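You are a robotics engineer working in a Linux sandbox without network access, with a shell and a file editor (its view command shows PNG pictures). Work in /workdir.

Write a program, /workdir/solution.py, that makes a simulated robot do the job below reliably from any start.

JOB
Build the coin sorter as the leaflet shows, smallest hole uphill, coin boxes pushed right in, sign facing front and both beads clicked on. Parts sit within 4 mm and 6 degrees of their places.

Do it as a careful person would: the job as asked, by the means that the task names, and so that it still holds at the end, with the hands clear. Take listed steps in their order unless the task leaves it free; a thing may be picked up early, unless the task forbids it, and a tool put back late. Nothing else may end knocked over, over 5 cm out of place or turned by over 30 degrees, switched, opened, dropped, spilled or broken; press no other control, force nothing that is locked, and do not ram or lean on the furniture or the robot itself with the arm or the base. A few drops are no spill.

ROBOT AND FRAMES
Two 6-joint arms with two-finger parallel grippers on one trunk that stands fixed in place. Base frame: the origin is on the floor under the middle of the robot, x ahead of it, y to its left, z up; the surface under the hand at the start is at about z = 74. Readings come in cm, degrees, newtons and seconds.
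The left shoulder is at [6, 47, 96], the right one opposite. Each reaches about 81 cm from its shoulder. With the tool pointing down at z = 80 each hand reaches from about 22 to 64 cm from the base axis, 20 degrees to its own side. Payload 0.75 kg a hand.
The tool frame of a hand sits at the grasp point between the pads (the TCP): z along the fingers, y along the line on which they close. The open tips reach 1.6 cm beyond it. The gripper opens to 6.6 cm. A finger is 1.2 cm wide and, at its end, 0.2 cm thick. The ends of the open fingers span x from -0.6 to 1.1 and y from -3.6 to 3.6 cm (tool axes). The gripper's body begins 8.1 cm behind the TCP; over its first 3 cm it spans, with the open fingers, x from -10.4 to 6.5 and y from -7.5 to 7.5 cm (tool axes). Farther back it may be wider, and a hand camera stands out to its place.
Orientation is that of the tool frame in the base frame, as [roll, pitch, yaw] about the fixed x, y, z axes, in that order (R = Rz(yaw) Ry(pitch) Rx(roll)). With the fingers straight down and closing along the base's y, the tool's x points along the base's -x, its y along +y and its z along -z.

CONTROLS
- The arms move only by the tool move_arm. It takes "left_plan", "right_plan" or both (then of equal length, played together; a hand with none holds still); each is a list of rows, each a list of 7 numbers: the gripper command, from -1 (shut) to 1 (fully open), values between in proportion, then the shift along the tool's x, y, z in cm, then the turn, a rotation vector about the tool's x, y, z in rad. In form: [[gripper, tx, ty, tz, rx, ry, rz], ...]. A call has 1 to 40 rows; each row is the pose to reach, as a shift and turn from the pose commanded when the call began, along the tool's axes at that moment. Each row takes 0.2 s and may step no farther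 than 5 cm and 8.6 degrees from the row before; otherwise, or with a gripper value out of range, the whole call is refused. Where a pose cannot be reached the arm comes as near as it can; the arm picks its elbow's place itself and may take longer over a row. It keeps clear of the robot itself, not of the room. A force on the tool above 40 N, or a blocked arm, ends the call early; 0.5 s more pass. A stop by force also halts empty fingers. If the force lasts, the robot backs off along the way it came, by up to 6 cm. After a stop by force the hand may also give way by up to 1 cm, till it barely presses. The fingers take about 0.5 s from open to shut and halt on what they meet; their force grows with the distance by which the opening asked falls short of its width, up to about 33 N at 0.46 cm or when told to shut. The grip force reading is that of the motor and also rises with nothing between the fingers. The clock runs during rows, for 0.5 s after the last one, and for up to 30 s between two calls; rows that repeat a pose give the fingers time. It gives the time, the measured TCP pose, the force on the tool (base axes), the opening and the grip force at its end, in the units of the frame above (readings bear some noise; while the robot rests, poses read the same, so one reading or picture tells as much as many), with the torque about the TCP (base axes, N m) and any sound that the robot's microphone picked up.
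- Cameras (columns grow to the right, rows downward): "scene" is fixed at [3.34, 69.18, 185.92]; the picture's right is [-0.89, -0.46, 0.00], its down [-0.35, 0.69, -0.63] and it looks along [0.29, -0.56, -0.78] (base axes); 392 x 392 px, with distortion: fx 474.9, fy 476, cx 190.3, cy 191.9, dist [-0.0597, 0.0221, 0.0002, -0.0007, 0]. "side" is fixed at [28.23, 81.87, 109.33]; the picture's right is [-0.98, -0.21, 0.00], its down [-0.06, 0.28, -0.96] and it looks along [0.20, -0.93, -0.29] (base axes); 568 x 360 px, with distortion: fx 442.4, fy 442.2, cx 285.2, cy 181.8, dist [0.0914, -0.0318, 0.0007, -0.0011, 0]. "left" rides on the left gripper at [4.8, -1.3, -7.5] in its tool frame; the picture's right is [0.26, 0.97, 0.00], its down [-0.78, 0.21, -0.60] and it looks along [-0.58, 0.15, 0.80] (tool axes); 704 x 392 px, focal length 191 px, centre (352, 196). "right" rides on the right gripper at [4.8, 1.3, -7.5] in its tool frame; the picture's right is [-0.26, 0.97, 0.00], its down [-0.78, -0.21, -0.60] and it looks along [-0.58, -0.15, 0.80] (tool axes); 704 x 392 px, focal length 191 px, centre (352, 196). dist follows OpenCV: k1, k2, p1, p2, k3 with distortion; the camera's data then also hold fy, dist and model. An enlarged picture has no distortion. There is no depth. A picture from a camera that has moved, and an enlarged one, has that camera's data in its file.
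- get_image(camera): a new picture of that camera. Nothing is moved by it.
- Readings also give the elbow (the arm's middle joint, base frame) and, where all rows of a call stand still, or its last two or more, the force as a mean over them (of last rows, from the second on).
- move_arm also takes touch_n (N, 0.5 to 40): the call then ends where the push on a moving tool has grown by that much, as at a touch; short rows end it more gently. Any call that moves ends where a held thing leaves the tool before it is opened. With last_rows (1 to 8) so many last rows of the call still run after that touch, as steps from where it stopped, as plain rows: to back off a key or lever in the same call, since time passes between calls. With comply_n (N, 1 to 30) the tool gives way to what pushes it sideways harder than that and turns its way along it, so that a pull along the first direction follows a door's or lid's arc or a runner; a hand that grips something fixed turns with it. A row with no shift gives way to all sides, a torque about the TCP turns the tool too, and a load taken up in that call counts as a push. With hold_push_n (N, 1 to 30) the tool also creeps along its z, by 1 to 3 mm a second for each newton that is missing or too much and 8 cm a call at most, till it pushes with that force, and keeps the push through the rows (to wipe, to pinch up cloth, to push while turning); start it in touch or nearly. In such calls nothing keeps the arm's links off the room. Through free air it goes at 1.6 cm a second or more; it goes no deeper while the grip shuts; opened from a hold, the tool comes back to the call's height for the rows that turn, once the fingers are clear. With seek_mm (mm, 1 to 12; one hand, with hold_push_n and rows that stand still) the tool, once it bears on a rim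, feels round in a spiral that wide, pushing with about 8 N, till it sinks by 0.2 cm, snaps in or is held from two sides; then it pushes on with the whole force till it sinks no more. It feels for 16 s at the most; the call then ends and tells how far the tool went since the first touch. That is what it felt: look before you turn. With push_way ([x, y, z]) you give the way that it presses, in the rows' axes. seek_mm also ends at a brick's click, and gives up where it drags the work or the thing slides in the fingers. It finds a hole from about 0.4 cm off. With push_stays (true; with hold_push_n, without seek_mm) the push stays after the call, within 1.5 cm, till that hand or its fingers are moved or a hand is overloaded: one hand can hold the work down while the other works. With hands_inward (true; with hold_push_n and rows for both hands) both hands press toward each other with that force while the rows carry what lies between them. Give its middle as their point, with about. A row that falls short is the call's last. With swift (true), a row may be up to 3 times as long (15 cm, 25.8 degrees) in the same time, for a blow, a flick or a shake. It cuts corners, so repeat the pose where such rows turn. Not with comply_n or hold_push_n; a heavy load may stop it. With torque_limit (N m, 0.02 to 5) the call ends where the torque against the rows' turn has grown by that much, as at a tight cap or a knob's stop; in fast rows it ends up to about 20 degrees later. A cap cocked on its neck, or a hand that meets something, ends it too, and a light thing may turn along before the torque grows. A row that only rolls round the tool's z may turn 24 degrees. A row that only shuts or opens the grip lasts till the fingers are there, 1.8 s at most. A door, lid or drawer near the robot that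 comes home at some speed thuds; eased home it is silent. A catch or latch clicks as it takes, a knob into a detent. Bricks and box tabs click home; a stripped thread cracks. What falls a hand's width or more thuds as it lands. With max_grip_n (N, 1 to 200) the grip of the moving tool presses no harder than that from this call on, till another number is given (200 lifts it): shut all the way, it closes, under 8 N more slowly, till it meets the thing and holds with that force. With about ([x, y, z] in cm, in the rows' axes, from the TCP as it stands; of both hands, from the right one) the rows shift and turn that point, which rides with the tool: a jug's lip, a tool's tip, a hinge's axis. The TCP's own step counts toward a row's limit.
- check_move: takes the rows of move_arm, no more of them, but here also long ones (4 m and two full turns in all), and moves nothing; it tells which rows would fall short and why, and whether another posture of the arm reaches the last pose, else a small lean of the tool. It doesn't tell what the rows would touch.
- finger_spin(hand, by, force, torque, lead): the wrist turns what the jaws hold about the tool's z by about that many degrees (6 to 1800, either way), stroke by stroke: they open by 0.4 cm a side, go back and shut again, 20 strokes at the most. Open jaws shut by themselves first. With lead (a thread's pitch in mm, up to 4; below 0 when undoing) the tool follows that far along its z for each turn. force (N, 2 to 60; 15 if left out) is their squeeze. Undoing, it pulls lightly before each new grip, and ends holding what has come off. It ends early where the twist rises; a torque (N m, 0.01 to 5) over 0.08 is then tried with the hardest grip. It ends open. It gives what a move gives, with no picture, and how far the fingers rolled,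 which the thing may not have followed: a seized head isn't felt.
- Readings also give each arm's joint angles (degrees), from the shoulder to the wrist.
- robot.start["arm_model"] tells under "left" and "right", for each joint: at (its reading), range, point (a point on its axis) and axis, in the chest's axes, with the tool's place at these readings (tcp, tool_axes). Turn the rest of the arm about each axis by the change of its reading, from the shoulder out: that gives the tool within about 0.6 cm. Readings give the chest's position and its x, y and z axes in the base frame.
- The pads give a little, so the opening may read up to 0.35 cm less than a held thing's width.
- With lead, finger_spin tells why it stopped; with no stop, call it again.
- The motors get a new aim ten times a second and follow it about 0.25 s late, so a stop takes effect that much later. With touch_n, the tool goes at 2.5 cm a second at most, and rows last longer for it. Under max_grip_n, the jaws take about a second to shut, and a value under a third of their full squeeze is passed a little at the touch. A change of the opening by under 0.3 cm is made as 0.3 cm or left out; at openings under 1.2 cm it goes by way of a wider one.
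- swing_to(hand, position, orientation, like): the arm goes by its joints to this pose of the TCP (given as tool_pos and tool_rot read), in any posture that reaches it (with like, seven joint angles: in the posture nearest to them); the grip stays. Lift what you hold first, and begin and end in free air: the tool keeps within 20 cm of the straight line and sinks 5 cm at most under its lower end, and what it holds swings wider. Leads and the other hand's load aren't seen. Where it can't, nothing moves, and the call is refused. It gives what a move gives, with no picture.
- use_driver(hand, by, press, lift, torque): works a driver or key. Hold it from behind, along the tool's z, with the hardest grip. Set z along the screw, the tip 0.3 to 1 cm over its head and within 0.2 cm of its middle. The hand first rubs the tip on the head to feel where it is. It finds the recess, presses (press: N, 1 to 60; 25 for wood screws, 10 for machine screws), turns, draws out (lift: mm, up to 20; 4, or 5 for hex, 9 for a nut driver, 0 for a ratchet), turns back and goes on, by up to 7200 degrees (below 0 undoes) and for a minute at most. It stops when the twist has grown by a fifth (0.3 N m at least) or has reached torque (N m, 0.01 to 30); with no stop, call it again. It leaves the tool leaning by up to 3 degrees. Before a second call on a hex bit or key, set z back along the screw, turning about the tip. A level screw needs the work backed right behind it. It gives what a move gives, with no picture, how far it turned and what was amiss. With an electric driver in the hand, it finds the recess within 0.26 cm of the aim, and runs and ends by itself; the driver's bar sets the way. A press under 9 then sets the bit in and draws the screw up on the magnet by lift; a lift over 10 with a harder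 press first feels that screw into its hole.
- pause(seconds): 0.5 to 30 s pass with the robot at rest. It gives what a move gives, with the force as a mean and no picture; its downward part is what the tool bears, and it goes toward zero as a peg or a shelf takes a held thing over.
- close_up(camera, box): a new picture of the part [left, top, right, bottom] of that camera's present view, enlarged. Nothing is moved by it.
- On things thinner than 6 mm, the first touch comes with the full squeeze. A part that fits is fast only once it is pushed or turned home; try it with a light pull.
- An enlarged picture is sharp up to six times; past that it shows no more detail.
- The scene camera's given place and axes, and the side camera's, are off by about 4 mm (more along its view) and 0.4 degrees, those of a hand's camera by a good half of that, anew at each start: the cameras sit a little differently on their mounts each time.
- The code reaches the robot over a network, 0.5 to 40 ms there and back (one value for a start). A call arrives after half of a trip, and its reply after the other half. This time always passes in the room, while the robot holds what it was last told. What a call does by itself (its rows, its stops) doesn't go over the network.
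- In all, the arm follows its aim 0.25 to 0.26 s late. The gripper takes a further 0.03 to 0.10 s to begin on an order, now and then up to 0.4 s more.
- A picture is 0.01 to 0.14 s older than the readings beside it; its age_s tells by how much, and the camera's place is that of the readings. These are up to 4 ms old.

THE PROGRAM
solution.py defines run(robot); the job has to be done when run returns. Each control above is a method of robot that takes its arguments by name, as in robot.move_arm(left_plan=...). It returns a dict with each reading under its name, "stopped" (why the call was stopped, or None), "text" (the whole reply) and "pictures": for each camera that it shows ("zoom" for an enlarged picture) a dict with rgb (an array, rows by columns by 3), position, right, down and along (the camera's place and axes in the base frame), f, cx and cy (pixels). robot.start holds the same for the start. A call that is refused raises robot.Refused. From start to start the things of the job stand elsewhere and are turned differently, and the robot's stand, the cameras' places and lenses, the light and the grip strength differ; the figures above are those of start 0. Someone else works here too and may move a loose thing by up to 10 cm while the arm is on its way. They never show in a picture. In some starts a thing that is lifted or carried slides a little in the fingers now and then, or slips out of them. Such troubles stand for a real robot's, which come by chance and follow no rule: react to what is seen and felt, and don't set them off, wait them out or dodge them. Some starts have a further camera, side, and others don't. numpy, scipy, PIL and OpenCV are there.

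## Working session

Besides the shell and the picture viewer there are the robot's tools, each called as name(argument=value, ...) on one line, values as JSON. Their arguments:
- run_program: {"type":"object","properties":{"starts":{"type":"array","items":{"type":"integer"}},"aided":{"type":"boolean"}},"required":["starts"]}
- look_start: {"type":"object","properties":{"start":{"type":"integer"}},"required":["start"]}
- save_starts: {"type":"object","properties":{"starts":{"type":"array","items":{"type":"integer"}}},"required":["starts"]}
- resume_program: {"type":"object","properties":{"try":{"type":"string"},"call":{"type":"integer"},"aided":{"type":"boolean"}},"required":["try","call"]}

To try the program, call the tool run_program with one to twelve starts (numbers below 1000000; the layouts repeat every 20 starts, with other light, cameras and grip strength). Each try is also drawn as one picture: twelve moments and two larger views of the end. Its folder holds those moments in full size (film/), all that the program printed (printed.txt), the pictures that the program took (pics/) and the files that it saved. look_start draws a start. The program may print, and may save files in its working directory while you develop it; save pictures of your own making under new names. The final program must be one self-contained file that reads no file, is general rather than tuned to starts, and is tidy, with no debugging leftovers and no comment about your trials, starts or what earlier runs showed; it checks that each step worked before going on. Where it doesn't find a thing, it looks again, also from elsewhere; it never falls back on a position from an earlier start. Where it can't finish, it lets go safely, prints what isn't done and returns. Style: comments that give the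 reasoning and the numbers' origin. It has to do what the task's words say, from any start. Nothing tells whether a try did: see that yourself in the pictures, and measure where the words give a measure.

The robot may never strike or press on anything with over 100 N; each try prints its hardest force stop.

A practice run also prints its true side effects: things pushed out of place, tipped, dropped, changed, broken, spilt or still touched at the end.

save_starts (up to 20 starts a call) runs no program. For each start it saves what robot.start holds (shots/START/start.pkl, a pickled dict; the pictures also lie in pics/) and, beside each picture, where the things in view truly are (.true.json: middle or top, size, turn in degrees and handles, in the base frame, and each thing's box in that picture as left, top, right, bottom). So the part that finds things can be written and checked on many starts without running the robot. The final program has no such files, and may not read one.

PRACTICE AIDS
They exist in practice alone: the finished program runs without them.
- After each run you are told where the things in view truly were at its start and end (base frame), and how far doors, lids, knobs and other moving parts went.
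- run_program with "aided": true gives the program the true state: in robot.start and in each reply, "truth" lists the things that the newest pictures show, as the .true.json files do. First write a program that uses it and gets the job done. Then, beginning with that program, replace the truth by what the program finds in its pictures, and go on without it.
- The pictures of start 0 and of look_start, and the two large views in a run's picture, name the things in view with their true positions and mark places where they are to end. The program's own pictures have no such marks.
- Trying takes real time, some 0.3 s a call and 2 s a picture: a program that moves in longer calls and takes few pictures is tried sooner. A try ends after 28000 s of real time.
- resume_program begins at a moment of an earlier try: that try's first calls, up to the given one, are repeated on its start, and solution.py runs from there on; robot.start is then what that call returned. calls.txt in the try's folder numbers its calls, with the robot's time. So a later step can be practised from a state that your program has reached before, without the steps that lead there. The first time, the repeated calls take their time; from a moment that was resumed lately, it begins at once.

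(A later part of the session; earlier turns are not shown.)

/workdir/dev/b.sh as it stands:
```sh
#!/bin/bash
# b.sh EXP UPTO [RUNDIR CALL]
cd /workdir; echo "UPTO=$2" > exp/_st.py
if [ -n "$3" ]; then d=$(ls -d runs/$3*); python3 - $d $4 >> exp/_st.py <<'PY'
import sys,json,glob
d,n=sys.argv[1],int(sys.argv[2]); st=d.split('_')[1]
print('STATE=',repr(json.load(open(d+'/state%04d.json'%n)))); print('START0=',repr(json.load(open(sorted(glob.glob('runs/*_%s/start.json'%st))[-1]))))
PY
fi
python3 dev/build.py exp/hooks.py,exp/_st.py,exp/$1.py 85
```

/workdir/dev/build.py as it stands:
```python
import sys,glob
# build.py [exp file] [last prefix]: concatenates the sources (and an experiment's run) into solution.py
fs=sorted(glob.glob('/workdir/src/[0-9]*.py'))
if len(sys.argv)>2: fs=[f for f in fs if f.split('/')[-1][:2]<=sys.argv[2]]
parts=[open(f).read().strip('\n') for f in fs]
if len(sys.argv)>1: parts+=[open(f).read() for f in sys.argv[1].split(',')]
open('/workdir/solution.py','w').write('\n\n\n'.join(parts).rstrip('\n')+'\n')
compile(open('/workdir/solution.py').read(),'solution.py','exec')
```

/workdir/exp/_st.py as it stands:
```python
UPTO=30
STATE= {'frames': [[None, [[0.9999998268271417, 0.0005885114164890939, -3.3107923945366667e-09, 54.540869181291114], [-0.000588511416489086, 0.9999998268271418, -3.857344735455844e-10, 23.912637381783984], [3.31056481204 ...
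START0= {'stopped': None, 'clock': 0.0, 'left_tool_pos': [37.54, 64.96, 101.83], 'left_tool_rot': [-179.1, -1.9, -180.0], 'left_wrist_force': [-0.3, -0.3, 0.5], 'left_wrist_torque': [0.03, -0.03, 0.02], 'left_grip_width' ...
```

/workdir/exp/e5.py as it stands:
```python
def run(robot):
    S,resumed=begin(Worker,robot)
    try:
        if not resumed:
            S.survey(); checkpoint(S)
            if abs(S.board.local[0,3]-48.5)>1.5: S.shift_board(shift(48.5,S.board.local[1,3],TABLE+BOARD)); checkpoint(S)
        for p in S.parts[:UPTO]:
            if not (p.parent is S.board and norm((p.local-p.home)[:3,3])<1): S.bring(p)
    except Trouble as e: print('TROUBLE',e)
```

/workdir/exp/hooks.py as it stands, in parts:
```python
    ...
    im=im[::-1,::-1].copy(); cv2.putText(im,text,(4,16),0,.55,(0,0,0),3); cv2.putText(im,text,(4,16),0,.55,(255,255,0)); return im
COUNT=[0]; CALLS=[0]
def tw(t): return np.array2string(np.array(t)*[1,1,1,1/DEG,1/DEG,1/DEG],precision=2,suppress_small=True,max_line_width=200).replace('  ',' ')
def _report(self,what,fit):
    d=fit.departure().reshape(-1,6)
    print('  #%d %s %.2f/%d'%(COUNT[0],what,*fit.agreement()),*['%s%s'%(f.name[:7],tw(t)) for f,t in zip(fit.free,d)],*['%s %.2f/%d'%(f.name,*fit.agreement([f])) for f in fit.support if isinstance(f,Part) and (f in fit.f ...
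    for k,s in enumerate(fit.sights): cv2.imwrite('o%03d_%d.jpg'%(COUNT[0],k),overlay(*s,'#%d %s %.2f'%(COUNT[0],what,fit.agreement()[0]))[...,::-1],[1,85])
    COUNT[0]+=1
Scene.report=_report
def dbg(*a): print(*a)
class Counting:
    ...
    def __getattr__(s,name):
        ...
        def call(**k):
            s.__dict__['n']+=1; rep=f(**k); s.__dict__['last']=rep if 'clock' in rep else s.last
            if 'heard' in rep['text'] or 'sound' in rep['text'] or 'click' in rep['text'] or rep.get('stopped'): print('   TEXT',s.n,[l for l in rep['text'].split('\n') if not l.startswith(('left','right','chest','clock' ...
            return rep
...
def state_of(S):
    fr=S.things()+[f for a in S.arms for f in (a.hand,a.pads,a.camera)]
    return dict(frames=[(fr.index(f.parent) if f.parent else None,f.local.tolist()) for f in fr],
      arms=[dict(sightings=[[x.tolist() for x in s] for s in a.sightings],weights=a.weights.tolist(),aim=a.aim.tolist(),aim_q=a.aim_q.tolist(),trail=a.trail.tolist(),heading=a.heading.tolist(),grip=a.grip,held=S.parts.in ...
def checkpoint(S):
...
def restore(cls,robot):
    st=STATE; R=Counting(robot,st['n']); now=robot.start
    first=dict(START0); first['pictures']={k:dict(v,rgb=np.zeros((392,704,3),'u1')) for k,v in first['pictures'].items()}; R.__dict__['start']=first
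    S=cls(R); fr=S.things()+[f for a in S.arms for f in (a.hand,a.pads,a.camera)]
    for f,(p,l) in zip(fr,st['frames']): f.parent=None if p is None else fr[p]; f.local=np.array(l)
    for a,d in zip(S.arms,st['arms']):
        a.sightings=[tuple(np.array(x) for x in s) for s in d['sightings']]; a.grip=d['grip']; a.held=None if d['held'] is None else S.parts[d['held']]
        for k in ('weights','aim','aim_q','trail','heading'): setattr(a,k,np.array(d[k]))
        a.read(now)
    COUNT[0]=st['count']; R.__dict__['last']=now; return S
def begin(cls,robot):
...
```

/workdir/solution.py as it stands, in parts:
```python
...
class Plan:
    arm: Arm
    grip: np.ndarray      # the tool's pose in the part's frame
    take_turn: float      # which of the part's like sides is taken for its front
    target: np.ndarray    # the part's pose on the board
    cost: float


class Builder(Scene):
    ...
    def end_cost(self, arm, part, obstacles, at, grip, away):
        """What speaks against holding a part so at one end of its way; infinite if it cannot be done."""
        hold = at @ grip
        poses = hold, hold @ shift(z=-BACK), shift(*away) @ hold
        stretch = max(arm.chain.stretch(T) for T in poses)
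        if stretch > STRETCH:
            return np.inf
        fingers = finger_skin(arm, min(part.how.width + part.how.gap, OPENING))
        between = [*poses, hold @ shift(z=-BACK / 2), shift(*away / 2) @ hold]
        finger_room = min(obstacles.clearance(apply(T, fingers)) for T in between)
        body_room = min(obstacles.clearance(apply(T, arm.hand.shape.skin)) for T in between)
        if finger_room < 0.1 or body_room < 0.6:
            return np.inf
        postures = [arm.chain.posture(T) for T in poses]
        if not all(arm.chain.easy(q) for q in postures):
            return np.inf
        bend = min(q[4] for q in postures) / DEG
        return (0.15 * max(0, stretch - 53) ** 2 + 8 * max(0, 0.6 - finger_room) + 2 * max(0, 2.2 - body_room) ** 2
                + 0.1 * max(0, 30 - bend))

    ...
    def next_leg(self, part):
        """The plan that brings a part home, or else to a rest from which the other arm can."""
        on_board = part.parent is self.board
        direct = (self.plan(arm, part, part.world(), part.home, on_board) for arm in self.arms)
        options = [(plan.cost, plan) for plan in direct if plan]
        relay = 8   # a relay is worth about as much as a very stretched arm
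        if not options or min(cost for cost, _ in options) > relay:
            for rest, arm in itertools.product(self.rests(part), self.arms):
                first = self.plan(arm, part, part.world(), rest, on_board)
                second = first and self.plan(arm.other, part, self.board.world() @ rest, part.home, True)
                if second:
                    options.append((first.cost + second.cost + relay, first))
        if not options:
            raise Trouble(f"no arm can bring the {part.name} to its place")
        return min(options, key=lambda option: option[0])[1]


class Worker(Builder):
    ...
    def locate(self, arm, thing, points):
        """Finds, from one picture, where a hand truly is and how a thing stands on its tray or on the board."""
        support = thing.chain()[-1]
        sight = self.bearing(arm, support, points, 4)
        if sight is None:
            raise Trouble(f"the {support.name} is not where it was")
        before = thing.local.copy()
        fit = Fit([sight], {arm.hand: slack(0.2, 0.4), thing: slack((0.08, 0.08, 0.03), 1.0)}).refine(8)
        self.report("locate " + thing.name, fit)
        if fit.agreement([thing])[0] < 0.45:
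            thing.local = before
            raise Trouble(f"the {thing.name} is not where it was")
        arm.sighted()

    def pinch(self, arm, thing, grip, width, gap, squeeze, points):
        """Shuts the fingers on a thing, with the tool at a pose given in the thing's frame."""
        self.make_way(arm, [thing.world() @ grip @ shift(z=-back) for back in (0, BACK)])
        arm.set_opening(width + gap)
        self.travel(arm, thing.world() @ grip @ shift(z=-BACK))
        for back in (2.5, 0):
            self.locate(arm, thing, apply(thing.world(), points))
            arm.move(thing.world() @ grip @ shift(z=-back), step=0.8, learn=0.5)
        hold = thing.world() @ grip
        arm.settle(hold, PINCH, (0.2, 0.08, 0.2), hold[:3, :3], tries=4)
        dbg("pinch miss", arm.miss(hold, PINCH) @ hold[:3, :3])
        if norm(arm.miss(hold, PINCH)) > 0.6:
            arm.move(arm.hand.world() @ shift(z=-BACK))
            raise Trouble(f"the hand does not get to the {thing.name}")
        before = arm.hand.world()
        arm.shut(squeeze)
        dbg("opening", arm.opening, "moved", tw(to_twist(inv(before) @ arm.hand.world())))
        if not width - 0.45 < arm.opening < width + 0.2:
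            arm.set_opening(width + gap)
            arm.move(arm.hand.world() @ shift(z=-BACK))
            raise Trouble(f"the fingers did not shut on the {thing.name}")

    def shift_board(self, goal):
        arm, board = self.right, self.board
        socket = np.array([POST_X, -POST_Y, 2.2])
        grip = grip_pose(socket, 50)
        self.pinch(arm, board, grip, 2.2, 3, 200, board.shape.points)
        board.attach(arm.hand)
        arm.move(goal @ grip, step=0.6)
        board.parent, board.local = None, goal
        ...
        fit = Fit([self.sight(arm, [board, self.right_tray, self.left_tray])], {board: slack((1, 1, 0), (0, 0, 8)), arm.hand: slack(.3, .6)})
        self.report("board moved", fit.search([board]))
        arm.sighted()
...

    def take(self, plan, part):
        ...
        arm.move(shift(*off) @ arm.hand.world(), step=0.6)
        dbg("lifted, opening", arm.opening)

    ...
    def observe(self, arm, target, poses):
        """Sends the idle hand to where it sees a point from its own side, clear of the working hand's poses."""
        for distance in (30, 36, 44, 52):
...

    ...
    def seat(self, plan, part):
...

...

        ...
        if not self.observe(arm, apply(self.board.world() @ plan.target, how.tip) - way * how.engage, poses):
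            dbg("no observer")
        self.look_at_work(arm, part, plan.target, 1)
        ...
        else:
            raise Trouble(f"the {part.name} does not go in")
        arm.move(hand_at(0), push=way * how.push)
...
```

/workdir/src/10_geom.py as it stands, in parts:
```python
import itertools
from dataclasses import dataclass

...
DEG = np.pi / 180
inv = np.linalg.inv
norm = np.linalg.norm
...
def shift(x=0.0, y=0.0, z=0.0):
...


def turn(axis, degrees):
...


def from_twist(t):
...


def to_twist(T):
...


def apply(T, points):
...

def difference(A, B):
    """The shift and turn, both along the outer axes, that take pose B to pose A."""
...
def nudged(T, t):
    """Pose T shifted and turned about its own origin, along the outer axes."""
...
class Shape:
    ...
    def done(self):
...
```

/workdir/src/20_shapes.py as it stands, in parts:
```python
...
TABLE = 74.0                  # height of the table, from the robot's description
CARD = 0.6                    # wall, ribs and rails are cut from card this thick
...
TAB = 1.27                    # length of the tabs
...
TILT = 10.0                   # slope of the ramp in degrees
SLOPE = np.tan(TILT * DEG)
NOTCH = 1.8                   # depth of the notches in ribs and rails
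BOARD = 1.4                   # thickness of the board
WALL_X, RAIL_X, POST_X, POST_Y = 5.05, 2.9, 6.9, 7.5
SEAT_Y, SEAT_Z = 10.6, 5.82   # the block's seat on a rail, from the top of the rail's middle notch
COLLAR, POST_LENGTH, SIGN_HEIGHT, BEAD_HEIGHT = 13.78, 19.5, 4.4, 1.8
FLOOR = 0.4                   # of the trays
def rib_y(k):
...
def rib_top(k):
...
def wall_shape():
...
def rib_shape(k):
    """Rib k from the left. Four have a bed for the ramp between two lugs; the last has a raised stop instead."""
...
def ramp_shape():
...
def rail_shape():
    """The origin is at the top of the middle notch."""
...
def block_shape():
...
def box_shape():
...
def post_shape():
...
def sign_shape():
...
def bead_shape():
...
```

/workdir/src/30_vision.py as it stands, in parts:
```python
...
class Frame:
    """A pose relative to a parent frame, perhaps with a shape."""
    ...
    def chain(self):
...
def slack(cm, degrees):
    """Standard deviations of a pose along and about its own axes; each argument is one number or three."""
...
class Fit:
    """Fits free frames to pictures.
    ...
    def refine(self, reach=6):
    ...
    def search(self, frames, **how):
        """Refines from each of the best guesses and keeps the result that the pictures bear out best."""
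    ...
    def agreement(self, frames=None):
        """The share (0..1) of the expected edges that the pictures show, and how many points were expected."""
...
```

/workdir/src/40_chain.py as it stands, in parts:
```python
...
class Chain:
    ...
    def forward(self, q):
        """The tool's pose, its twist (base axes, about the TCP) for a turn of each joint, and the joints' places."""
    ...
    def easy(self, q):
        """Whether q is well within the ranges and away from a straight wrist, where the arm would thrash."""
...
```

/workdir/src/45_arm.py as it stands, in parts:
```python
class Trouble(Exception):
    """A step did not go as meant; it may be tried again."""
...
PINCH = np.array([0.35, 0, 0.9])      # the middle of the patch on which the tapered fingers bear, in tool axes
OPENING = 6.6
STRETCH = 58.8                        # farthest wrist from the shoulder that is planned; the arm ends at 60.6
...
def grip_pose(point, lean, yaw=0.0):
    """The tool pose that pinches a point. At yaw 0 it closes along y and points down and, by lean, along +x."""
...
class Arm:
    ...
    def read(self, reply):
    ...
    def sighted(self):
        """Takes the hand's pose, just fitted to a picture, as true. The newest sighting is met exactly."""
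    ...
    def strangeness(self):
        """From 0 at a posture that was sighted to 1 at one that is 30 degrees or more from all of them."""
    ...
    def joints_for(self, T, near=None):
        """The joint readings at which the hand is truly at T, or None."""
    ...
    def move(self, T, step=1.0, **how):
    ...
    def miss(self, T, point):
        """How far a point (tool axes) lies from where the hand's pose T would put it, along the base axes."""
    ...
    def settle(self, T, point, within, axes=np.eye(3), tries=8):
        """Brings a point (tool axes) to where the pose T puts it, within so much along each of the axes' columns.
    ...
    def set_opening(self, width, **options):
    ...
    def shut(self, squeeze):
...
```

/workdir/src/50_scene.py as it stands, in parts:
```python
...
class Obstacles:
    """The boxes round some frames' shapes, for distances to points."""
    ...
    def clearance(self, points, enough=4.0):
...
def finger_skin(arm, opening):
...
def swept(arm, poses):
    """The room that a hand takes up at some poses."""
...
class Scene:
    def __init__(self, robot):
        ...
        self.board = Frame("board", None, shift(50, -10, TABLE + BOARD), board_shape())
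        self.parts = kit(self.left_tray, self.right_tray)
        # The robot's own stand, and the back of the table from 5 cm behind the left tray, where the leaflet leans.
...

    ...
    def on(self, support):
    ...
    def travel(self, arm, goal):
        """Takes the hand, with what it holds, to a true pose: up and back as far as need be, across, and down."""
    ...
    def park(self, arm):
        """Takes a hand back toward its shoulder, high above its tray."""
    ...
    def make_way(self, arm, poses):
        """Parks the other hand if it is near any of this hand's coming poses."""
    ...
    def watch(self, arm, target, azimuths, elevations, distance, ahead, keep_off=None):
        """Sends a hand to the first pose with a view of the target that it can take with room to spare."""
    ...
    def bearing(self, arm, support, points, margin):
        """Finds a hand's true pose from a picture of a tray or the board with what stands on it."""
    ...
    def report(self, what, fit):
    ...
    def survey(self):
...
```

View /workdir/pics/a.png

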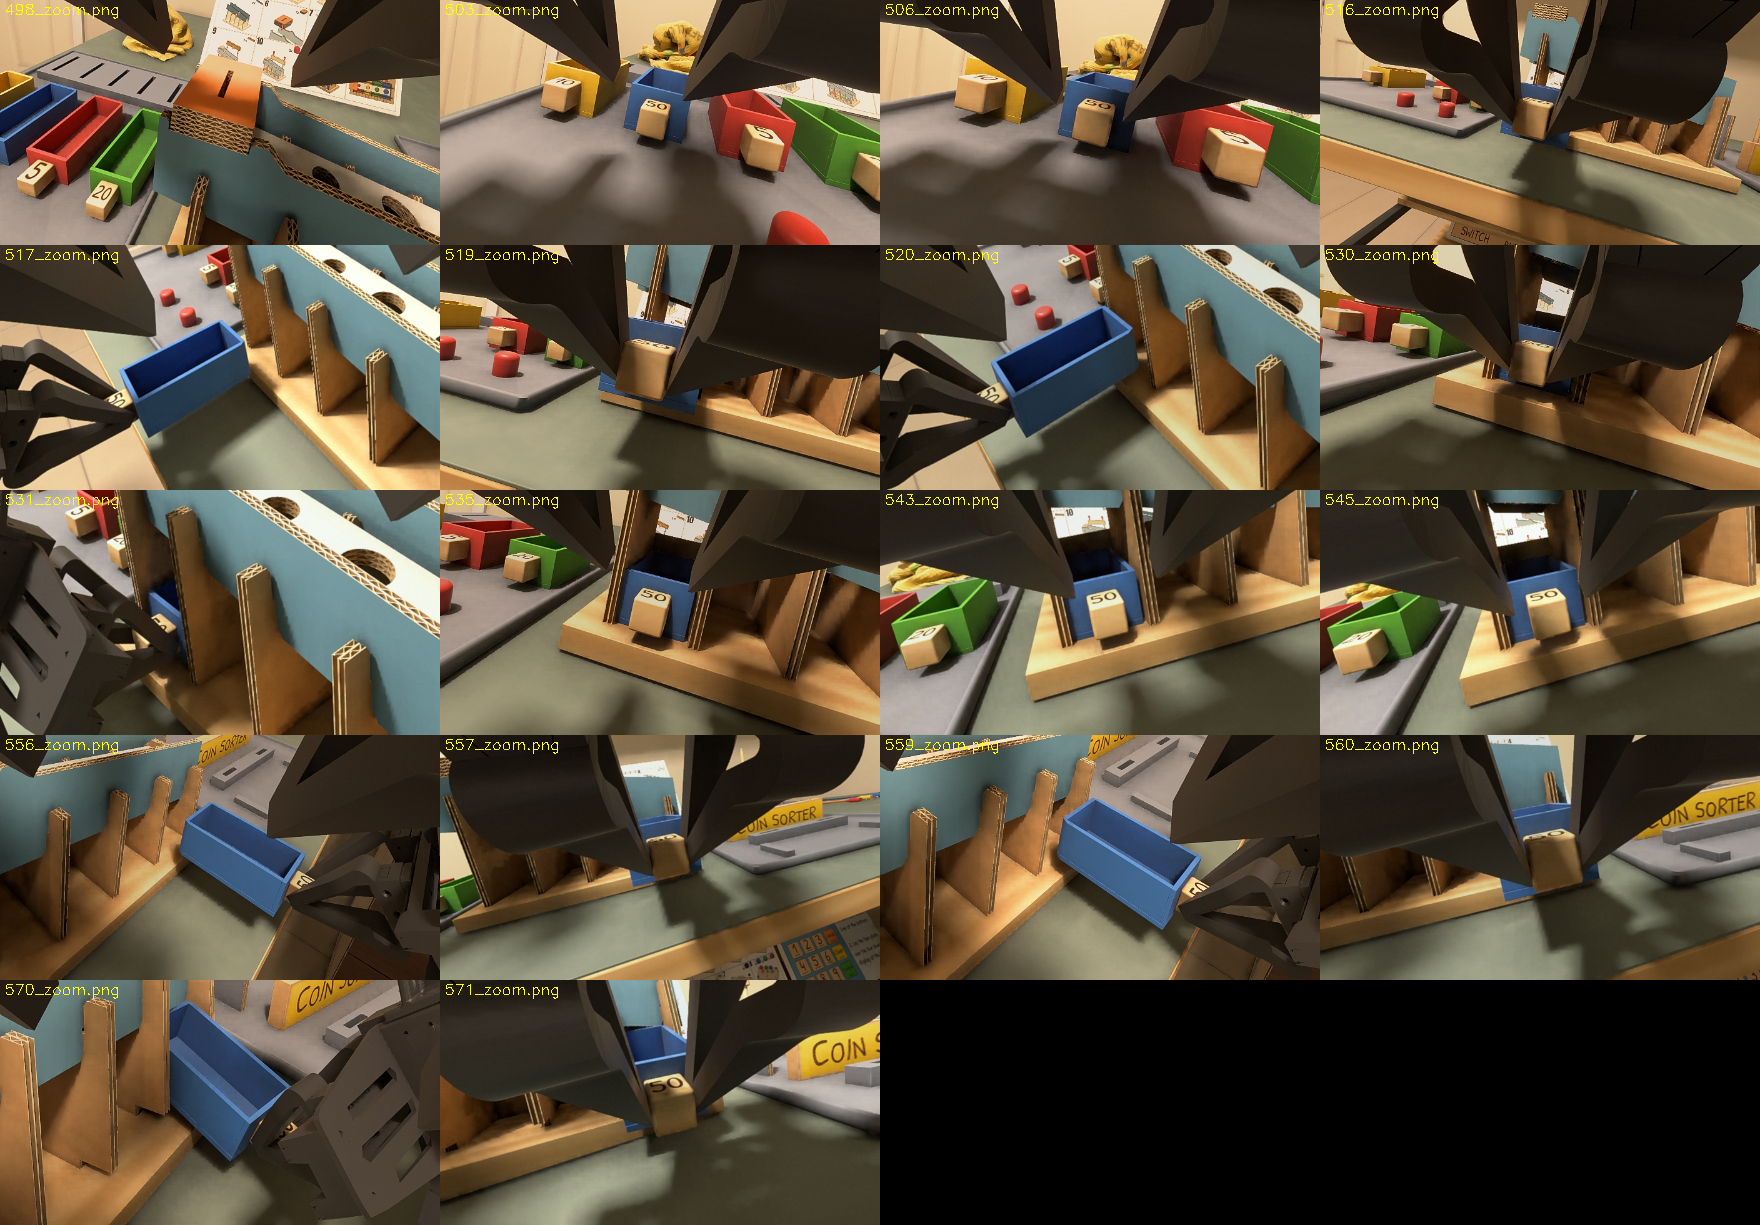

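```bash
cd /workdir && cat > src/48_kit.py <<'EOF'
# --------------------------------------------------------------------------------------
# Where each part is packed, where it belongs, and how it is handled.
# --------------------------------------------------------------------------------------

ROUND = tuple(range(0, 360, 15))


@dataclass
class Spot:
    """A place for a part on a tray or on the board."""
    support: Frame
    local: np.ndarray
    engage: float = 0.3         # how far from there the part first meets what guides or holds it
    way: tuple = (0, 0, -1)     # the way in

    def world(self):
        return self.support.world() @ self.local

    def outward(self, distance):
        return -distance * self.support.world()[:3, :3] @ self.way

    def turned(self, degrees):
        return replace(self, local=self.local @ turn("z", degrees))


@dataclass
class Handling:
    kind: str
    width: float                # between the fingers
    points: list                # where it may be pinched, best first
    leans: range                # how far the tool may lean from the vertical, best first
    yaw: float                  # 0: the fingers close along the part's y; 90: along its x
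    turns: tuple                # turns about z that leave it the same
    tip: tuple                  # the point that goes in first
    within: tuple               # how near that point has to be to the way in, along the board's x, y and z
    push: float = 4.0           # newtons with which it is pressed home
    gap: float = 2.4            # how much wider than the part the fingers open
    squeeze: float = 200.0      # newtons of grip at most; 200 is no limit


class Part(Frame):
    def __init__(self, name, shape, how, packed, home):
        super().__init__(name, packed.support, packed.local, shape)
        self.how, self.packed, self.home, self.spot = how, packed, home, packed


def kit(left, right, board):
    """All parts in the leaflet's order, from the left and the right tray to the board."""
    how = Handling("wall", CARD, [(0, y, 3.4) for y in (0, -2.5, -5)], range(20, 55, 5), 90, (0, 180),
                   (0, 0, -TAB), (0.03, 0.12, 0.15))
    parts = [Part("stop wall", wall_shape(), how, Spot(right, shift(0, 0, 0.6 + TAB), TAB),
                  Spot(board, shift(WALL_X, 0, 0), TAB))]

    # From right to left, so that the slots that both arms reach stay free for passing ribs on.
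    for k, y in ((4, 5), (3, 0), (2, -10), (1, 10), (0, -5)):
        how = Handling("rib", CARD, [(x, 0, rib_top(k) - 2.4) for x in (0, -1.2)], range(25, 60, 5), 0, (0, 180),
                       (0, 0, -TAB), (0.12, 0.03, 0.15))
        parts.append(Part(f"rib {k + 1}", rib_shape(k), how, Spot(left, shift(11, y, 0.6 + TAB), TAB),
                          Spot(board, shift(0, rib_y(k), 0), TAB)))

    # The ramp lies on the downhill edges of the beds, and its low end is left 1 mm short of the stop.
    how = Handling("ramp", 3.8, [(0, y, 0.45) for y in (0.9, 1.5, -4.0)], range(10, 55, 5), 90, (0,),
                   (0, 0, 0), (0.05, 0.08, 0.15), push=2.0, gap=2.0, squeeze=20.0)
    home = shift(0, 1.78, rib_top(2) - 1 + SLOPE * (1.78 + CARD / 2)) @ turn("x", TILT)
    parts.append(Part("ramp", ramp_shape(), how, Spot(right, shift(-5.5, 0, 1.2), 1.0), Spot(board, home, 1.1)))

    how = Handling("rail", CARD, [(0, y, 3.05 + SLOPE * y) for y in (0, -2.6, -5.2, -7.8)], range(20, 60, 5), 90, (0,),
                   (0, 0, 0), (0.05, 0.08, 0.2), gap=1.8)
    for name, x, side in (("back rail", 10.6, 1), ("front rail", 15.4, -1)):
        parts.append(Part(name, rail_shape(), how, Spot(right, shift(x, -0.85, 4.62), 3.2),
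                          Spot(board, shift(side * RAIL_X, 0, rib_top(2) - NOTCH), 2 * NOTCH)))

    how = Handling("block", 4.4, [(0, 0, 1.3)], range(10, 50, 5), 0, (0, 180), (0, 0, 0), (0.05, 0.05, 0.15),
                   push=2.0, gap=1.6, squeeze=20.0)
    parts.append(Part("slot block", block_shape(), how, Spot(left, shift(-11.8, 6, FLOOR) @ turn("z", 90), 1.0),
                      Spot(board, shift(0, SEAT_Y, rib_top(2) - NOTCH + SEAT_Z - 0.6), 0.8)))

    # The boxes are thin and a full grip crushes them. The green one goes first: its place on the tray is the nearest
    # to the right arm. Each starts 4.5 mm above the board, half of the room that the rail leaves in the lowest bay.
    how = Handling("box", 1.8, [(-5.6, 0, 1.7)], range(30, 60, 5), 0, (0,), (4.5, 0, 0), (0.2, 0.05, 0.15),
                   push=1.0, gap=1.4, squeeze=8.0)
    for colour, bay, y in (("green", 2, -10.2), ("blue", 3, 3.4), ("yellow", 1, 10.2), ("red", 0, -3.4)):
        home = Spot(board, shift(WALL_X - CARD / 2 - 4.5, rib_y(bay + 0.5), 0), 9.35, (0.999, 0, -0.048))
        parts.append(Part(colour + " box", box_shape(), how, Spot(left, shift(-0.4, y, FLOOR), 1.0), home))

    how = Handling("post", 0.8, [(0, 0, 15.5), (0, 0, 17)], range(45, 85, 5), 0, ROUND, (0, 0, 0), (0.05, 0.05, 0.15))
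    for name, side in (("left post", 1), ("right post", -1)):
        parts.append(Part(name, post_shape(), how, Spot(right, shift(20.5, -5 * side, FLOOR), 3.4),
                          Spot(board, shift(POST_X, side * POST_Y, 0), 3.4)))

    how = Handling("sign", 1.6, [(0, y, 2.8) for y in (0, -2, -4.5, -5.5)], range(10, 65, 5), 90, (0,),
                   (0, 0, 0), (0.07, 0.07, 0.2), push=2.0)
    parts.append(Part("sign", sign_shape(), how, Spot(right, shift(5, 0, FLOOR), 1.0),
                      Spot(board, shift(POST_X, 0, COLLAR), POST_LENGTH - COLLAR)))

    how = Handling("bead", 1.8, [(0, 0, 1.1)], range(50, 10, -5), 0, ROUND, (0, 0, 0), (0.04, 0.04, 0.15), push=25.0)
    for name, side, y in (("right bead", -1, -9), ("left bead", 1, -3)):
        home = Spot(board, shift(POST_X, side * POST_Y, COLLAR + SIGN_HEIGHT), POST_LENGTH - COLLAR - SIGN_HEIGHT)
        parts.append(Part(name, bead_shape(), how, Spot(left, shift(-11.8, y, FLOOR), 1.0), home))
    return parts
EOF
cat > src/60_steps.py <<'EOF'
# --------------------------------------------------------------------------------------
# Choosing the arm, the grip and, where neither arm reaches both ends, a place to pass a part on.
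# --------------------------------------------------------------------------------------

BACK = 6.0    # the hand looks from this far back along its fingers before it takes hold, and after it has let go
HOVER = 1.4   # a part is drawn out this far past what holds it, and first looked at this far short of what guides it


@dataclass
class Plan:
    arm: Arm
    grip: np.ndarray      # the tool's pose in the part's frame
    source: Spot          # both are turned to the side of the part that is taken for its front
    target: Spot
    cost: float


class Planner(Scene):
    def end_cost(self, arm, part, obstacles, spot, grip):
        """What speaks against holding a part so at one end of its way; infinite if it cannot be done."""
        hold, away = spot.world() @ grip, spot.outward(spot.engage + HOVER)
        poses = hold, hold @ shift(z=-BACK), shift(*away) @ hold
        if max(arm.chain.stretch(T) for T in poses) > STRETCH + 1.5:
            return np.inf
        fingers = finger_skin(arm, min(part.how.width + part.how.gap, OPENING))
        between = [*poses, hold @ shift(z=-BACK / 2), shift(*away / 2) @ hold]
        finger_room = min(obstacles.clearance(apply(T, fingers)) for T in between)
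        body_room = min(obstacles.clearance(apply(T, arm.hand.shape.skin)) for T in between)
        if finger_room < 0.1 or body_room < 0.6:
            return np.inf
        first = arm.joints_for(hold)
        postures = [first] + [arm.joints_for(T, first) for T in poses[1:] if first is not None]
        if not all(arm.chain.easy(q) for q in postures):
            return np.inf
        stretch = max(arm.chain.stretch(arm.chain.forward(q)[0]) for q in postures)
        if stretch > STRETCH:
            return np.inf
        bend = min(q[4] for q in postures) / DEG
        return (0.15 * max(0, stretch - 53) ** 2 + 8 * max(0, 0.6 - finger_room) + 2 * max(0, 2.2 - body_room) ** 2
                + 0.1 * max(0, 30 - bend))

    def plan(self, arm, part, source, target):
        """The best way for one arm to bring a part from one spot to another, or None."""
        how, obstacles, best = part.how, self.obstacles(arm, but=part, other_arm=False), None
        body = Obstacles([Frame("body", shape=arm.hand.shape)])

        def best_side(spot, grip):
            return min(((self.end_cost(arm, part, obstacles, spot.turned(t), grip), spot.turned(t)) for t in how.turns),
                       key=lambda option: option[0])

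        for (i, point), (j, lean) in itertools.product(enumerate(how.points), enumerate(how.leans)):
            grip, liking = grip_pose(point, lean, how.yaw), 1.0 * i + 0.3 * j
            if best and liking >= best.cost or body.clearance(apply(inv(grip), part.shape.skin)) < 0.5:
                continue
            take = best_side(source, grip)
            if take[0] < np.inf:
                put = best_side(target, grip)
                if liking + take[0] + put[0] < (best.cost if best else np.inf):
                    best = Plan(arm, grip, take[1], put[1], liking + take[0] + put[0])
        return best

    def rests(self, part):
        """Free spots where one arm may leave a part for the other."""
        alike = [other for other in self.parts if other.how.kind == part.how.kind]
        spots = [other.home for other in alike if other is not part and part.how.kind in ("rib", "box")]
        if part.how.kind == "box":
            spots.append(alike[0].packed)
        if part.how.kind == "bead":
            spots.append(Spot(self.board, shift(0, SEAT_Y + 1.2, rib_top(2) - NOTCH + SEAT_Z + 1.8)))
        return [spot for spot in spots if all(norm((spot.world() - other.world())[:3, 3]) > 3 for other in alike)]

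    def next_leg(self, part):
        """The plan that brings a part home, or else to a rest from which the other arm can."""
        here = replace(part.spot, local=part.local)
        options = [(plan.cost, plan) for plan in (self.plan(arm, part, here, part.home) for arm in self.arms) if plan]
        relay = 8   # a relay is worth about as much as a very stretched arm
        if not options or min(cost for cost, _ in options) > relay:
            for rest, arm in itertools.product(self.rests(part), self.arms):
                first = self.plan(arm, part, here, rest)
                second = first and self.plan(arm.other, part, rest, part.home)
                if second:
                    options.append((first.cost + second.cost + relay, first))
        if not options:
            raise Trouble(f"no arm can bring the {part.name} to its place")
        return min(options, key=lambda option: option[0])[1]
EOF
cat > src/70_work.py <<'EOF'
class Worker(Planner):
    # ---- taking hold

    def locate(self, arm, thing):
        """Finds, from one picture, where a hand truly is and how a thing stands on its tray or on the board."""
        support = thing.chain()[-1]
        sight = self.bearing(arm, support, apply(thing.world(), thing.shape.points), 4)
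        if sight is None:
            raise Trouble(f"the {support.name} is not where it was")
        before = thing.local.copy()
        fit = Fit([sight], {arm.hand: slack(0.2, 0.4), thing: slack((0.08, 0.08, 0.03), 1.0)}).refine(8)
        self.report("locate " + thing.name, fit)
        if fit.agreement([thing])[0] < 0.45:
            thing.local = before
            raise Trouble(f"the {thing.name} is not where it was")
        arm.sighted()

    def pinch(self, arm, thing, grip, width, gap, squeeze):
        """Shuts the fingers on a thing, with the tool at a pose given in the thing's frame."""
        self.make_way(arm, [thing.world() @ grip @ shift(z=-back) for back in (0, BACK)])
        arm.set_opening(width + gap)
        self.travel(arm, thing.world() @ grip @ shift(z=-BACK))
        for back in (2.5, 0):
            self.locate(arm, thing)
            arm.move(thing.world() @ grip @ shift(z=-back), step=0.8, learn=0.5)
        hold = thing.world() @ grip
        arm.settle(hold, PINCH, (0.2, 0.08, 0.2), hold[:3, :3], tries=4)
        dbg("pinch miss", arm.miss(hold, PINCH) @ hold[:3, :3])
        if norm(arm.miss(hold, PINCH)) > 0.6:
            arm.move(arm.hand.world() @ shift(z=-BACK))
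            raise Trouble(f"the hand does not get to the {thing.name}")
        before = arm.hand.world()
        arm.shut(squeeze)
        dbg("opening", arm.opening, "moved", tw(to_twist(inv(before) @ arm.hand.world())))
        if not width - 0.35 < arm.opening < width + 0.2:
            arm.set_opening(width + gap)
            arm.move(arm.hand.world() @ shift(z=-BACK))
            raise Trouble(f"the fingers did not shut on the {thing.name}")

    def shift_board(self, goal):
        arm, board = self.right, self.board
        grip = grip_pose((POST_X, -POST_Y, 2.2), 50)
        self.pinch(arm, board, grip, 2.2, 3, 200)
        arm.move(goal @ grip, step=0.6)
        board.local = goal
        arm.set_opening(5.2)
        arm.move(arm.hand.world() @ shift(z=-BACK))
        fit = Fit([self.sight(arm, [board, self.right_tray, self.left_tray])], {board: slack((1, 1, 0), (0, 0, 8)), arm.hand: slack(.3, .6)})
        self.report("board moved", fit.search([board]))
        arm.sighted()
        dbg("board", tw(to_twist(board.local)))

    def take(self, plan, part):
        arm, how = plan.arm, part.how
        off = plan.source.outward(plan.source.engage + HOVER)
        part.local = plan.source.local.copy()
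        self.make_way(arm, [shift(*off) @ part.world() @ plan.grip])
        self.pinch(arm, part, plan.grip, how.width, how.gap, how.squeeze)
        # The fingers centre the part between them and turn it flat against their faces.
        arm.pads.local, arm.held = shift(*PINCH), part
        slip = to_twist(inv(arm.pads.world()) @ part.world() @ plan.grip @ shift(*PINCH))
        part.parent, part.local = arm.pads, from_twist(slip * [1, 0, 1, 0, 1, 0]) @ inv(plan.grip @ shift(*PINCH))
        arm.move(shift(*off) @ arm.hand.world(), step=0.6)
        dbg("lifted, opening", arm.opening)

    # ---- setting in

    def observe(self, arm, target, poses):
        """Sends the idle hand to where it sees a point from its own side, clear of the working hand's poses."""
        for distance in (30, 36, 44, 52):
            if self.watch(arm.other, target, arm.side * np.array([50, 65, 35, 80]), (40, 30, 50, 60), distance, 20,
                          swept(arm, poses)):
                return True
        return False

    def look_at_work(self, arm, part, spot, doubt):
        """Fits both hands and the part in the fingers to a picture from each hand."""
        region = np.vstack([apply(T, part.shape.points) for T in (part.world(), spot.world())])
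        counted = self.on(spot.support) + [part]
        sights, free = [], {}
        for eye in self.arms:
            sight = self.bearing(eye, spot.support, region, 3) if eye.strangeness() > 0.3 else self.sight(eye, counted, region, 3)
            if sight:
                sights.append((sight[0], sight[1], counted))
                free[eye.hand] = slack(0.15, 0.3)
        if arm.hand not in free:
            raise Trouble(f"the {spot.support.name} is not where it was")
        if part.how.kind in ("sign", "bead"):
            free.update({post: doubt * slack(0.02, (0.5, 0.5, 0)) for post in self.posts()})
        free[arm.pads] = doubt * slack((0.2, 0.06, 0.2), (0.8, 2.0, 0.8))
        fit = Fit(sights, free).refine(8)
        self.report("work " + part.name, fit)
        for eye in self.arms:
            if eye.hand in free:
                eye.sighted()
        return fit

    def posts(self):
        return [part for part in self.parts if part.how.kind == "post"]

    def goal(self, part, spot):
        """A spot as a pose in the room. The sign and the beads go by where the posts' tips are."""
        target = spot.local
        if part.how.kind in ("sign", "bead") and same_place(spot, part.home):
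            left, right = ((apply(post.local, (0, 0, POST_LENGTH)) - post.home.local[:3, 3]) * [1, 1, 0]
                           for post in self.posts())
            if part.how.kind == "sign":
                target = nudged(target, np.r_[(left + right) / 2, 0, 0, (right - left)[0] / (2 * POST_Y)])
            else:
                target = shift(*(left if target[1, 3] > 0 else right)) @ target
        return spot.support.world() @ target

    def seat(self, plan, part):
        arm, how, spot = plan.arm, part.how, plan.target
        axes = spot.support.world()[:3, :3]
        way, engage = axes @ spot.way, spot.engage

        def hand_at(short):
            return shift(*spot.outward(short)) @ self.goal(part, spot) @ inv(part.world()) @ arm.hand.world()

        def short_of_home():
            return (apply(self.goal(part, spot), how.tip) - apply(part.world(), how.tip)) @ way

        def tip():
            return apply(inv(arm.hand.world()) @ part.world(), how.tip)

        poses = [hand_at(engage + HOVER), hand_at(0), hand_at(0) @ shift(z=-BACK)]
        self.make_way(arm, poses)
        self.travel(arm, poses[0])
        if not self.observe(arm, apply(spot.world(), how.tip) + spot.outward(engage), poses):
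            dbg("no observer")
        self.look_at_work(arm, part, spot, 1)
        arm.move(hand_at(engage + 0.5), step=0.5, learn=0.5)
        self.look_at_work(arm, part, spot, 0.5)
        for attempt in range(8):
            arm.settle(hand_at(engage + 0.25), tip(), how.within, axes, tries=12)
            dbg("settled", arm.miss(hand_at(engage + 0.25), tip()) @ axes)
            for n, short in enumerate(np.linspace(engage, 0, int(engage / 1.5) + 2)[1:]):
                trail = arm.trail
                arm.move(hand_at(short), step=0.35, learn=0.4)
                dbg(" in", round(short, 2), arm.miss(hand_at(short), tip()) @ axes)
                if engage > 5 and n % 2 == 0 and short > 0:
                    self.look_at_work(arm, part, spot, 0.5)
                if short_of_home() > short + 0.45:
                    arm.trail = trail
                    break
            else:
                break
            arm.move(hand_at(engage + 0.5), step=0.5)
            self.look_at_work(arm, part, spot, 0.5)
        else:
            raise Trouble(f"the {part.name} does not go in")
        at_home = same_place(spot, part.home)
        arm.move(hand_at(0), push=way * (how.push if at_home else min(how.push, 2)))
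        dbg("pushed", arm.miss(hand_at(0), tip()) @ axes, "force", arm.robot.last[arm.name + "_wrist_force"])
        self.look_at_work(arm, part, spot, 1)
        dbg("seen", tw(difference(inv(spot.support.world()) @ part.world(), spot.local)))
        arm.move(arm.hand.world())
        part.parent, part.local, part.spot, arm.held = spot.support, inv(spot.support.world()) @ self.goal(part, spot), spot, None
        arm.set_opening(how.width + how.gap)
        arm.move(arm.hand.world() @ shift(z=-BACK), step=0.8)
        self.locate(arm, part)
        dbg("left at", tw(difference(part.local, spot.local)))

    def bring(self, part):
        while not same_place(part.spot, part.home):
            plan = self.next_leg(part)
            dbg("==", part.name, plan.arm.name, "lean", round(np.arccos(-plan.grip[2, 2]) / DEG), apply(plan.grip, PINCH), "to", plan.target.local[:3, 3])
            self.take(plan, part)
            self.seat(plan, part)
            checkpoint(self)


def same_place(a, b):
    return a.support is b.support and norm((a.local - b.local)[:3, 3]) < 0.1
EOF
sed -i 's/^from dataclasses import dataclass/from dataclasses import dataclass, replace/' src/10_geom.py
sed -i 's/kit(self.left_tray, self.right_tray)/kit(self.left_tray, self.right_tray, self.board)/' src/50_scene.py
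python3 - <<'EOF'
def sub(f,a,b):
    s=open(f).read(); assert s.count(a)==1,(f,a,s.count(a)); open(f,'w').write(s.replace(a,b))
f='/workdir/exp/hooks.py'
sub(f,"n=S.left.robot.n,count=COUNT[0],","n=S.left.robot.n,count=COUNT[0],spots=[(fr.index(p.spot.support),p.spot.local.tolist(),p.spot.engage,p.spot.way) for p in S.parts],")
sub(f,"    COUNT[0]=st['count'];","    for p,(i,l,e,w) in zip(S.parts,st['spots']): p.spot=Spot(fr[i],np.array(l),e,w)\n    COUNT[0]=st['count'];")
sub(f,"    COUNT[0]+=1\n","""    if not what.startswith('bearing'): pickle.dump(dict(what=what,views=[(PICKEY.get(id(v.rgb)),v.camera.world(),[(f.name,f.world()) for f in d],[f.name for f in c]) for v,d,c in fit.sights]),open('fit%03d.pkl'%COUNT[0],'wb'))
    COUNT[0]+=1
""")
sub(f,"COUNT=[0]; CALLS=[0]","COUNT=[0]; PICKEY={}")
sub(f,"            if 'heard' in","            for pic in rep.get('pictures',{}).values(): PICKEY[id(pic['rgb'])]=int(pic['rgb'][::7,::7].astype(int).sum())\n            if 'heard' in")
open('/workdir/exp/e5.py','w').write('''def run(robot):
    S,resumed=begin(Worker,robot)
    try:
        if not resumed:
            S.survey(); checkpoint(S)
            if abs(S.board.local[0,3]-49.5)>1.2: S.shift_board(shift(49.5,S.board.local[1,3],TABLE+BOARD)); checkpoint(S)
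        for p in S.parts[:UPTO]: S.bring(p)
        for a in S.arms: S.park(a)
    except Trouble as e: print('TROUBLE',e)
''')
EOF
dev/b.sh e5 30
```

```text
(no output)
```

run_program(starts=[0])

```text
start 0: the program ran to its end; ended at 1057 s after 645 calls; force stops 0; side effects: none; picture: runs/020_start0/film.png
truly, at the start (base frame, cm): stop wall middle [38.4, -37.7, 77.7], turned -85.0 degrees; upright rib middle [56.0, 18.7, 81.0], turned -90.0 degrees; upright rib middle [56.0, 33.7, 80.5], turned -90.0 degrees; upright rib middle [56.0, 13.7, 80.1], turned -90.0 degrees; upright rib middle [56.0, 23.7, 79.6], turned -90.0 degrees; upright rib middle [56.0, 28.7, 79.6], turned -90.0 degrees; holed ramp middle [32.9, -38.2, 75.6], turned -85.0 degrees; side rail middle [53.7, -36.2, 80.0], turned -85.0 degrees; side rail middle [48.9, -36.7, 80.0], turned -85.0 degrees; coin slot block middle [33.2, 29.7, 75.6], turned 0.0 degrees; coin box middle [43.7, 20.3, 76.1], turned -90.0 degrees; coin box middle [43.7, 33.9, 76.1], turned -90.0 degrees; coin box middle [43.7, 13.5, 76.1], turned -90.0 degrees; coin box middle [43.7, 27.1, 76.1], turned -90.0 degrees; sign post middle [58.3, -30.8, 84.1], turned -85.0 degrees; sign post middle [59.3, -40.8, 84.1], turned -85.0 degrees
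truly, at the end (base frame, cm): stop wall middle [57.8, -3.5, 77.5], turned -65.0 degrees; upright rib middle [48.7, 3.8, 80.8], turned -65.0 degrees; upright rib middle [50.9, -0.9, 80.3], turned -65.0 degrees; upright rib middle [53.2, -5.6, 79.9], turned -65.0 degrees; upright rib middle [55.5, -10.3, 79.5], turned -66.0 degrees; upright rib middle [57.6, -15.0, 79.4], turned -64.0 degrees; holed ramp middle [52.5, -4.2, 85.2], turned -65.0 degrees; side rail middle [50.2, -6.1, 84.9], turned -65.0 degrees; side rail middle [55.5, -3.6, 84.9], turned -65.0 degrees; coin slot block middle [48.8, 3.9, 90.0], turned -65.0 degrees; coin box middle [43.8, 20.3, 76.1], turned -90.0 degrees; coin box middle [43.8, 33.9, 76.1], turned -90.0 degrees; coin box middle [53.5, -8.2, 77.4], turned -65.0 degrees; coin box middle [48.1, -14.8, 76.7], turned -89.0 degrees; sign post middle [58.4, -30.8, 84.1], turned -85.0 degrees; sign post middle [59.3, -40.7, 84.1], turned -85.0 degrees
75/1014 left ha[-0.02 0.05 -0.  0.18 0.09 0.08] blue bo[-0.01 0.08 0.01 0.09 0.26 0.21] blue box 0.80/189
left at [-0.01 0.08 0.01 0.09 0.26 0.21]
-- checkpoint 596 clock 977 cpu 78
== blue box right lean 45 [-5.6  0.   1.7] to [ 0.25 -7.8   0.  ]
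  #174 bearing 0.76/1057 right h[-0.  0.09 -0.02 0.15 0.24 0.08] board[ 0.  -0.02 -0.  0.  -0.  0.05]
  #175 locate blue box 0.77/1057 right h[ 0.  0.03 -0.  0.09 -0.03 0.04] blue bo[-0.02 -0.02 0.  -0.18 0.05 -0.6 ] blue box 0.78/195
  #176 bearing 0.77/862 right h[ 0.02 -0.02 -0.  0.04 -0.07 0. ] board[0. 0. 0. 0. 0. 0.]
  #177 locate blue box 0.77/867 right h[ 0.01 0.01 0.  0.02 -0.11 0.01] blue bo[ 0.04 -0.  0.02 -0.24 -0.35 -0. ] blue box 0.79/165
pinch miss [0.05 0.03 0.08]
opening 1.75 moved [-0.09 0.1  0.  -0.08 0.07 -0.28]
lifted, opening 1.75
  #178 bearing 0.73/849 left ha[ 0.  0.12 0.02 0.22 -0.01 0.17] board[-0.01 -0.  0.  0.  -0.  0.04]
  #179 bearing 0.93/210 right h[ 0.03 -0.01 -0.2 -0.26 1.08 0.18] board[ 0. 0. -0. -0. -0. 0.]
  #180 work blue box 0.67/1384 left ha[ 0.02 -0.01 0.  -0.05 -0.03 0.05] right h[-0.08 -0.02 -0.09 0.04 0.46 -0.05] pads[ 0.15 0.01 0.15 0.1 -0.91 -0.16] blue box 0.35/323
  #181 work blue box 0.52/1422 left ha[ 0.29 -0.03 -0.17 0.61 -0.1  0.8 ] right h[ 0.35 0.19 -0.39 0.19 0.08 0.64] pads[-0.01 -0.01 0.12 0.49 -0.03 0.19] blue box 0.33/421
settled [ 0.11  0.02 -0.04]
 in 8.01 [-0.22 -0.01  0.04]
  #182 work blue box 0.31/1453 left ha[-0.05 -0.14 0.23 -0.28 0.29 0.21] right h[ 0.18 0.12 -0.02 0.26 -0.13 -0.41] pads[-0.01 -0.  0.26 0.6  2.01 -0.69] blue box 0.49/396
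 in 6.68 [-0.04  0.05  0.03]
 in 5.34 [-0.   -0.07  0.01]
  #183 work blue box 0.24/1529 left ha[ 0.02 0.07 -0.13 0.31 -0.13 0.03] right h[ 0.14 0.02 -0.04 0.23 -0.37 0.2 ] pads[-0.01 -0.  0.01 0.  0.82 -0.49] blue box 0.59/346
 in 4.01 [ 0.15 -0.11  0.01]
 in 2.67 [-0.   -0.03  0.01]
  #184 work blue box 0.21/1559 left ha[ 0.  -0.16 -0.16 -0.1 -0.06 -0.38] right h[-0.04 -0.04 -0.14 -0.43 0.2  0.06] pads[-0.  -0.01 -0.04 -0.54 0.76 1.07] blue box 0.79/274
 in 1.34 [ 0.01 -0.1  -0.11]
 in 0.0 [ 0.03 -0.14  0.05]
pushed [ 0.06 -0.11  0.05] force [-4.5, -5.3, 3.7]
  #185 work blue box 0.20/1626 left ha[ 0.1 -0.12 -0.13 -0.17 -0.4  0.09] right h[ 0.06 -0.15 -0.2  0.07 0.01 -0.09] pads[-0.04 -0.01 0.07 0.35 -2.03 0.82] blue box 0.76/215
seen [ 0.01 -0.32 0.29 0.31 -2.16 -1.1 ]
  #186 bearing 0.30/744 right h[ 1.91 0.91 -0.71 -1.63 0.53 -1.51] board[ 0.14 -0.06 0.  -0.  0.  0.03]
TROUBLE the board is not where it was
```

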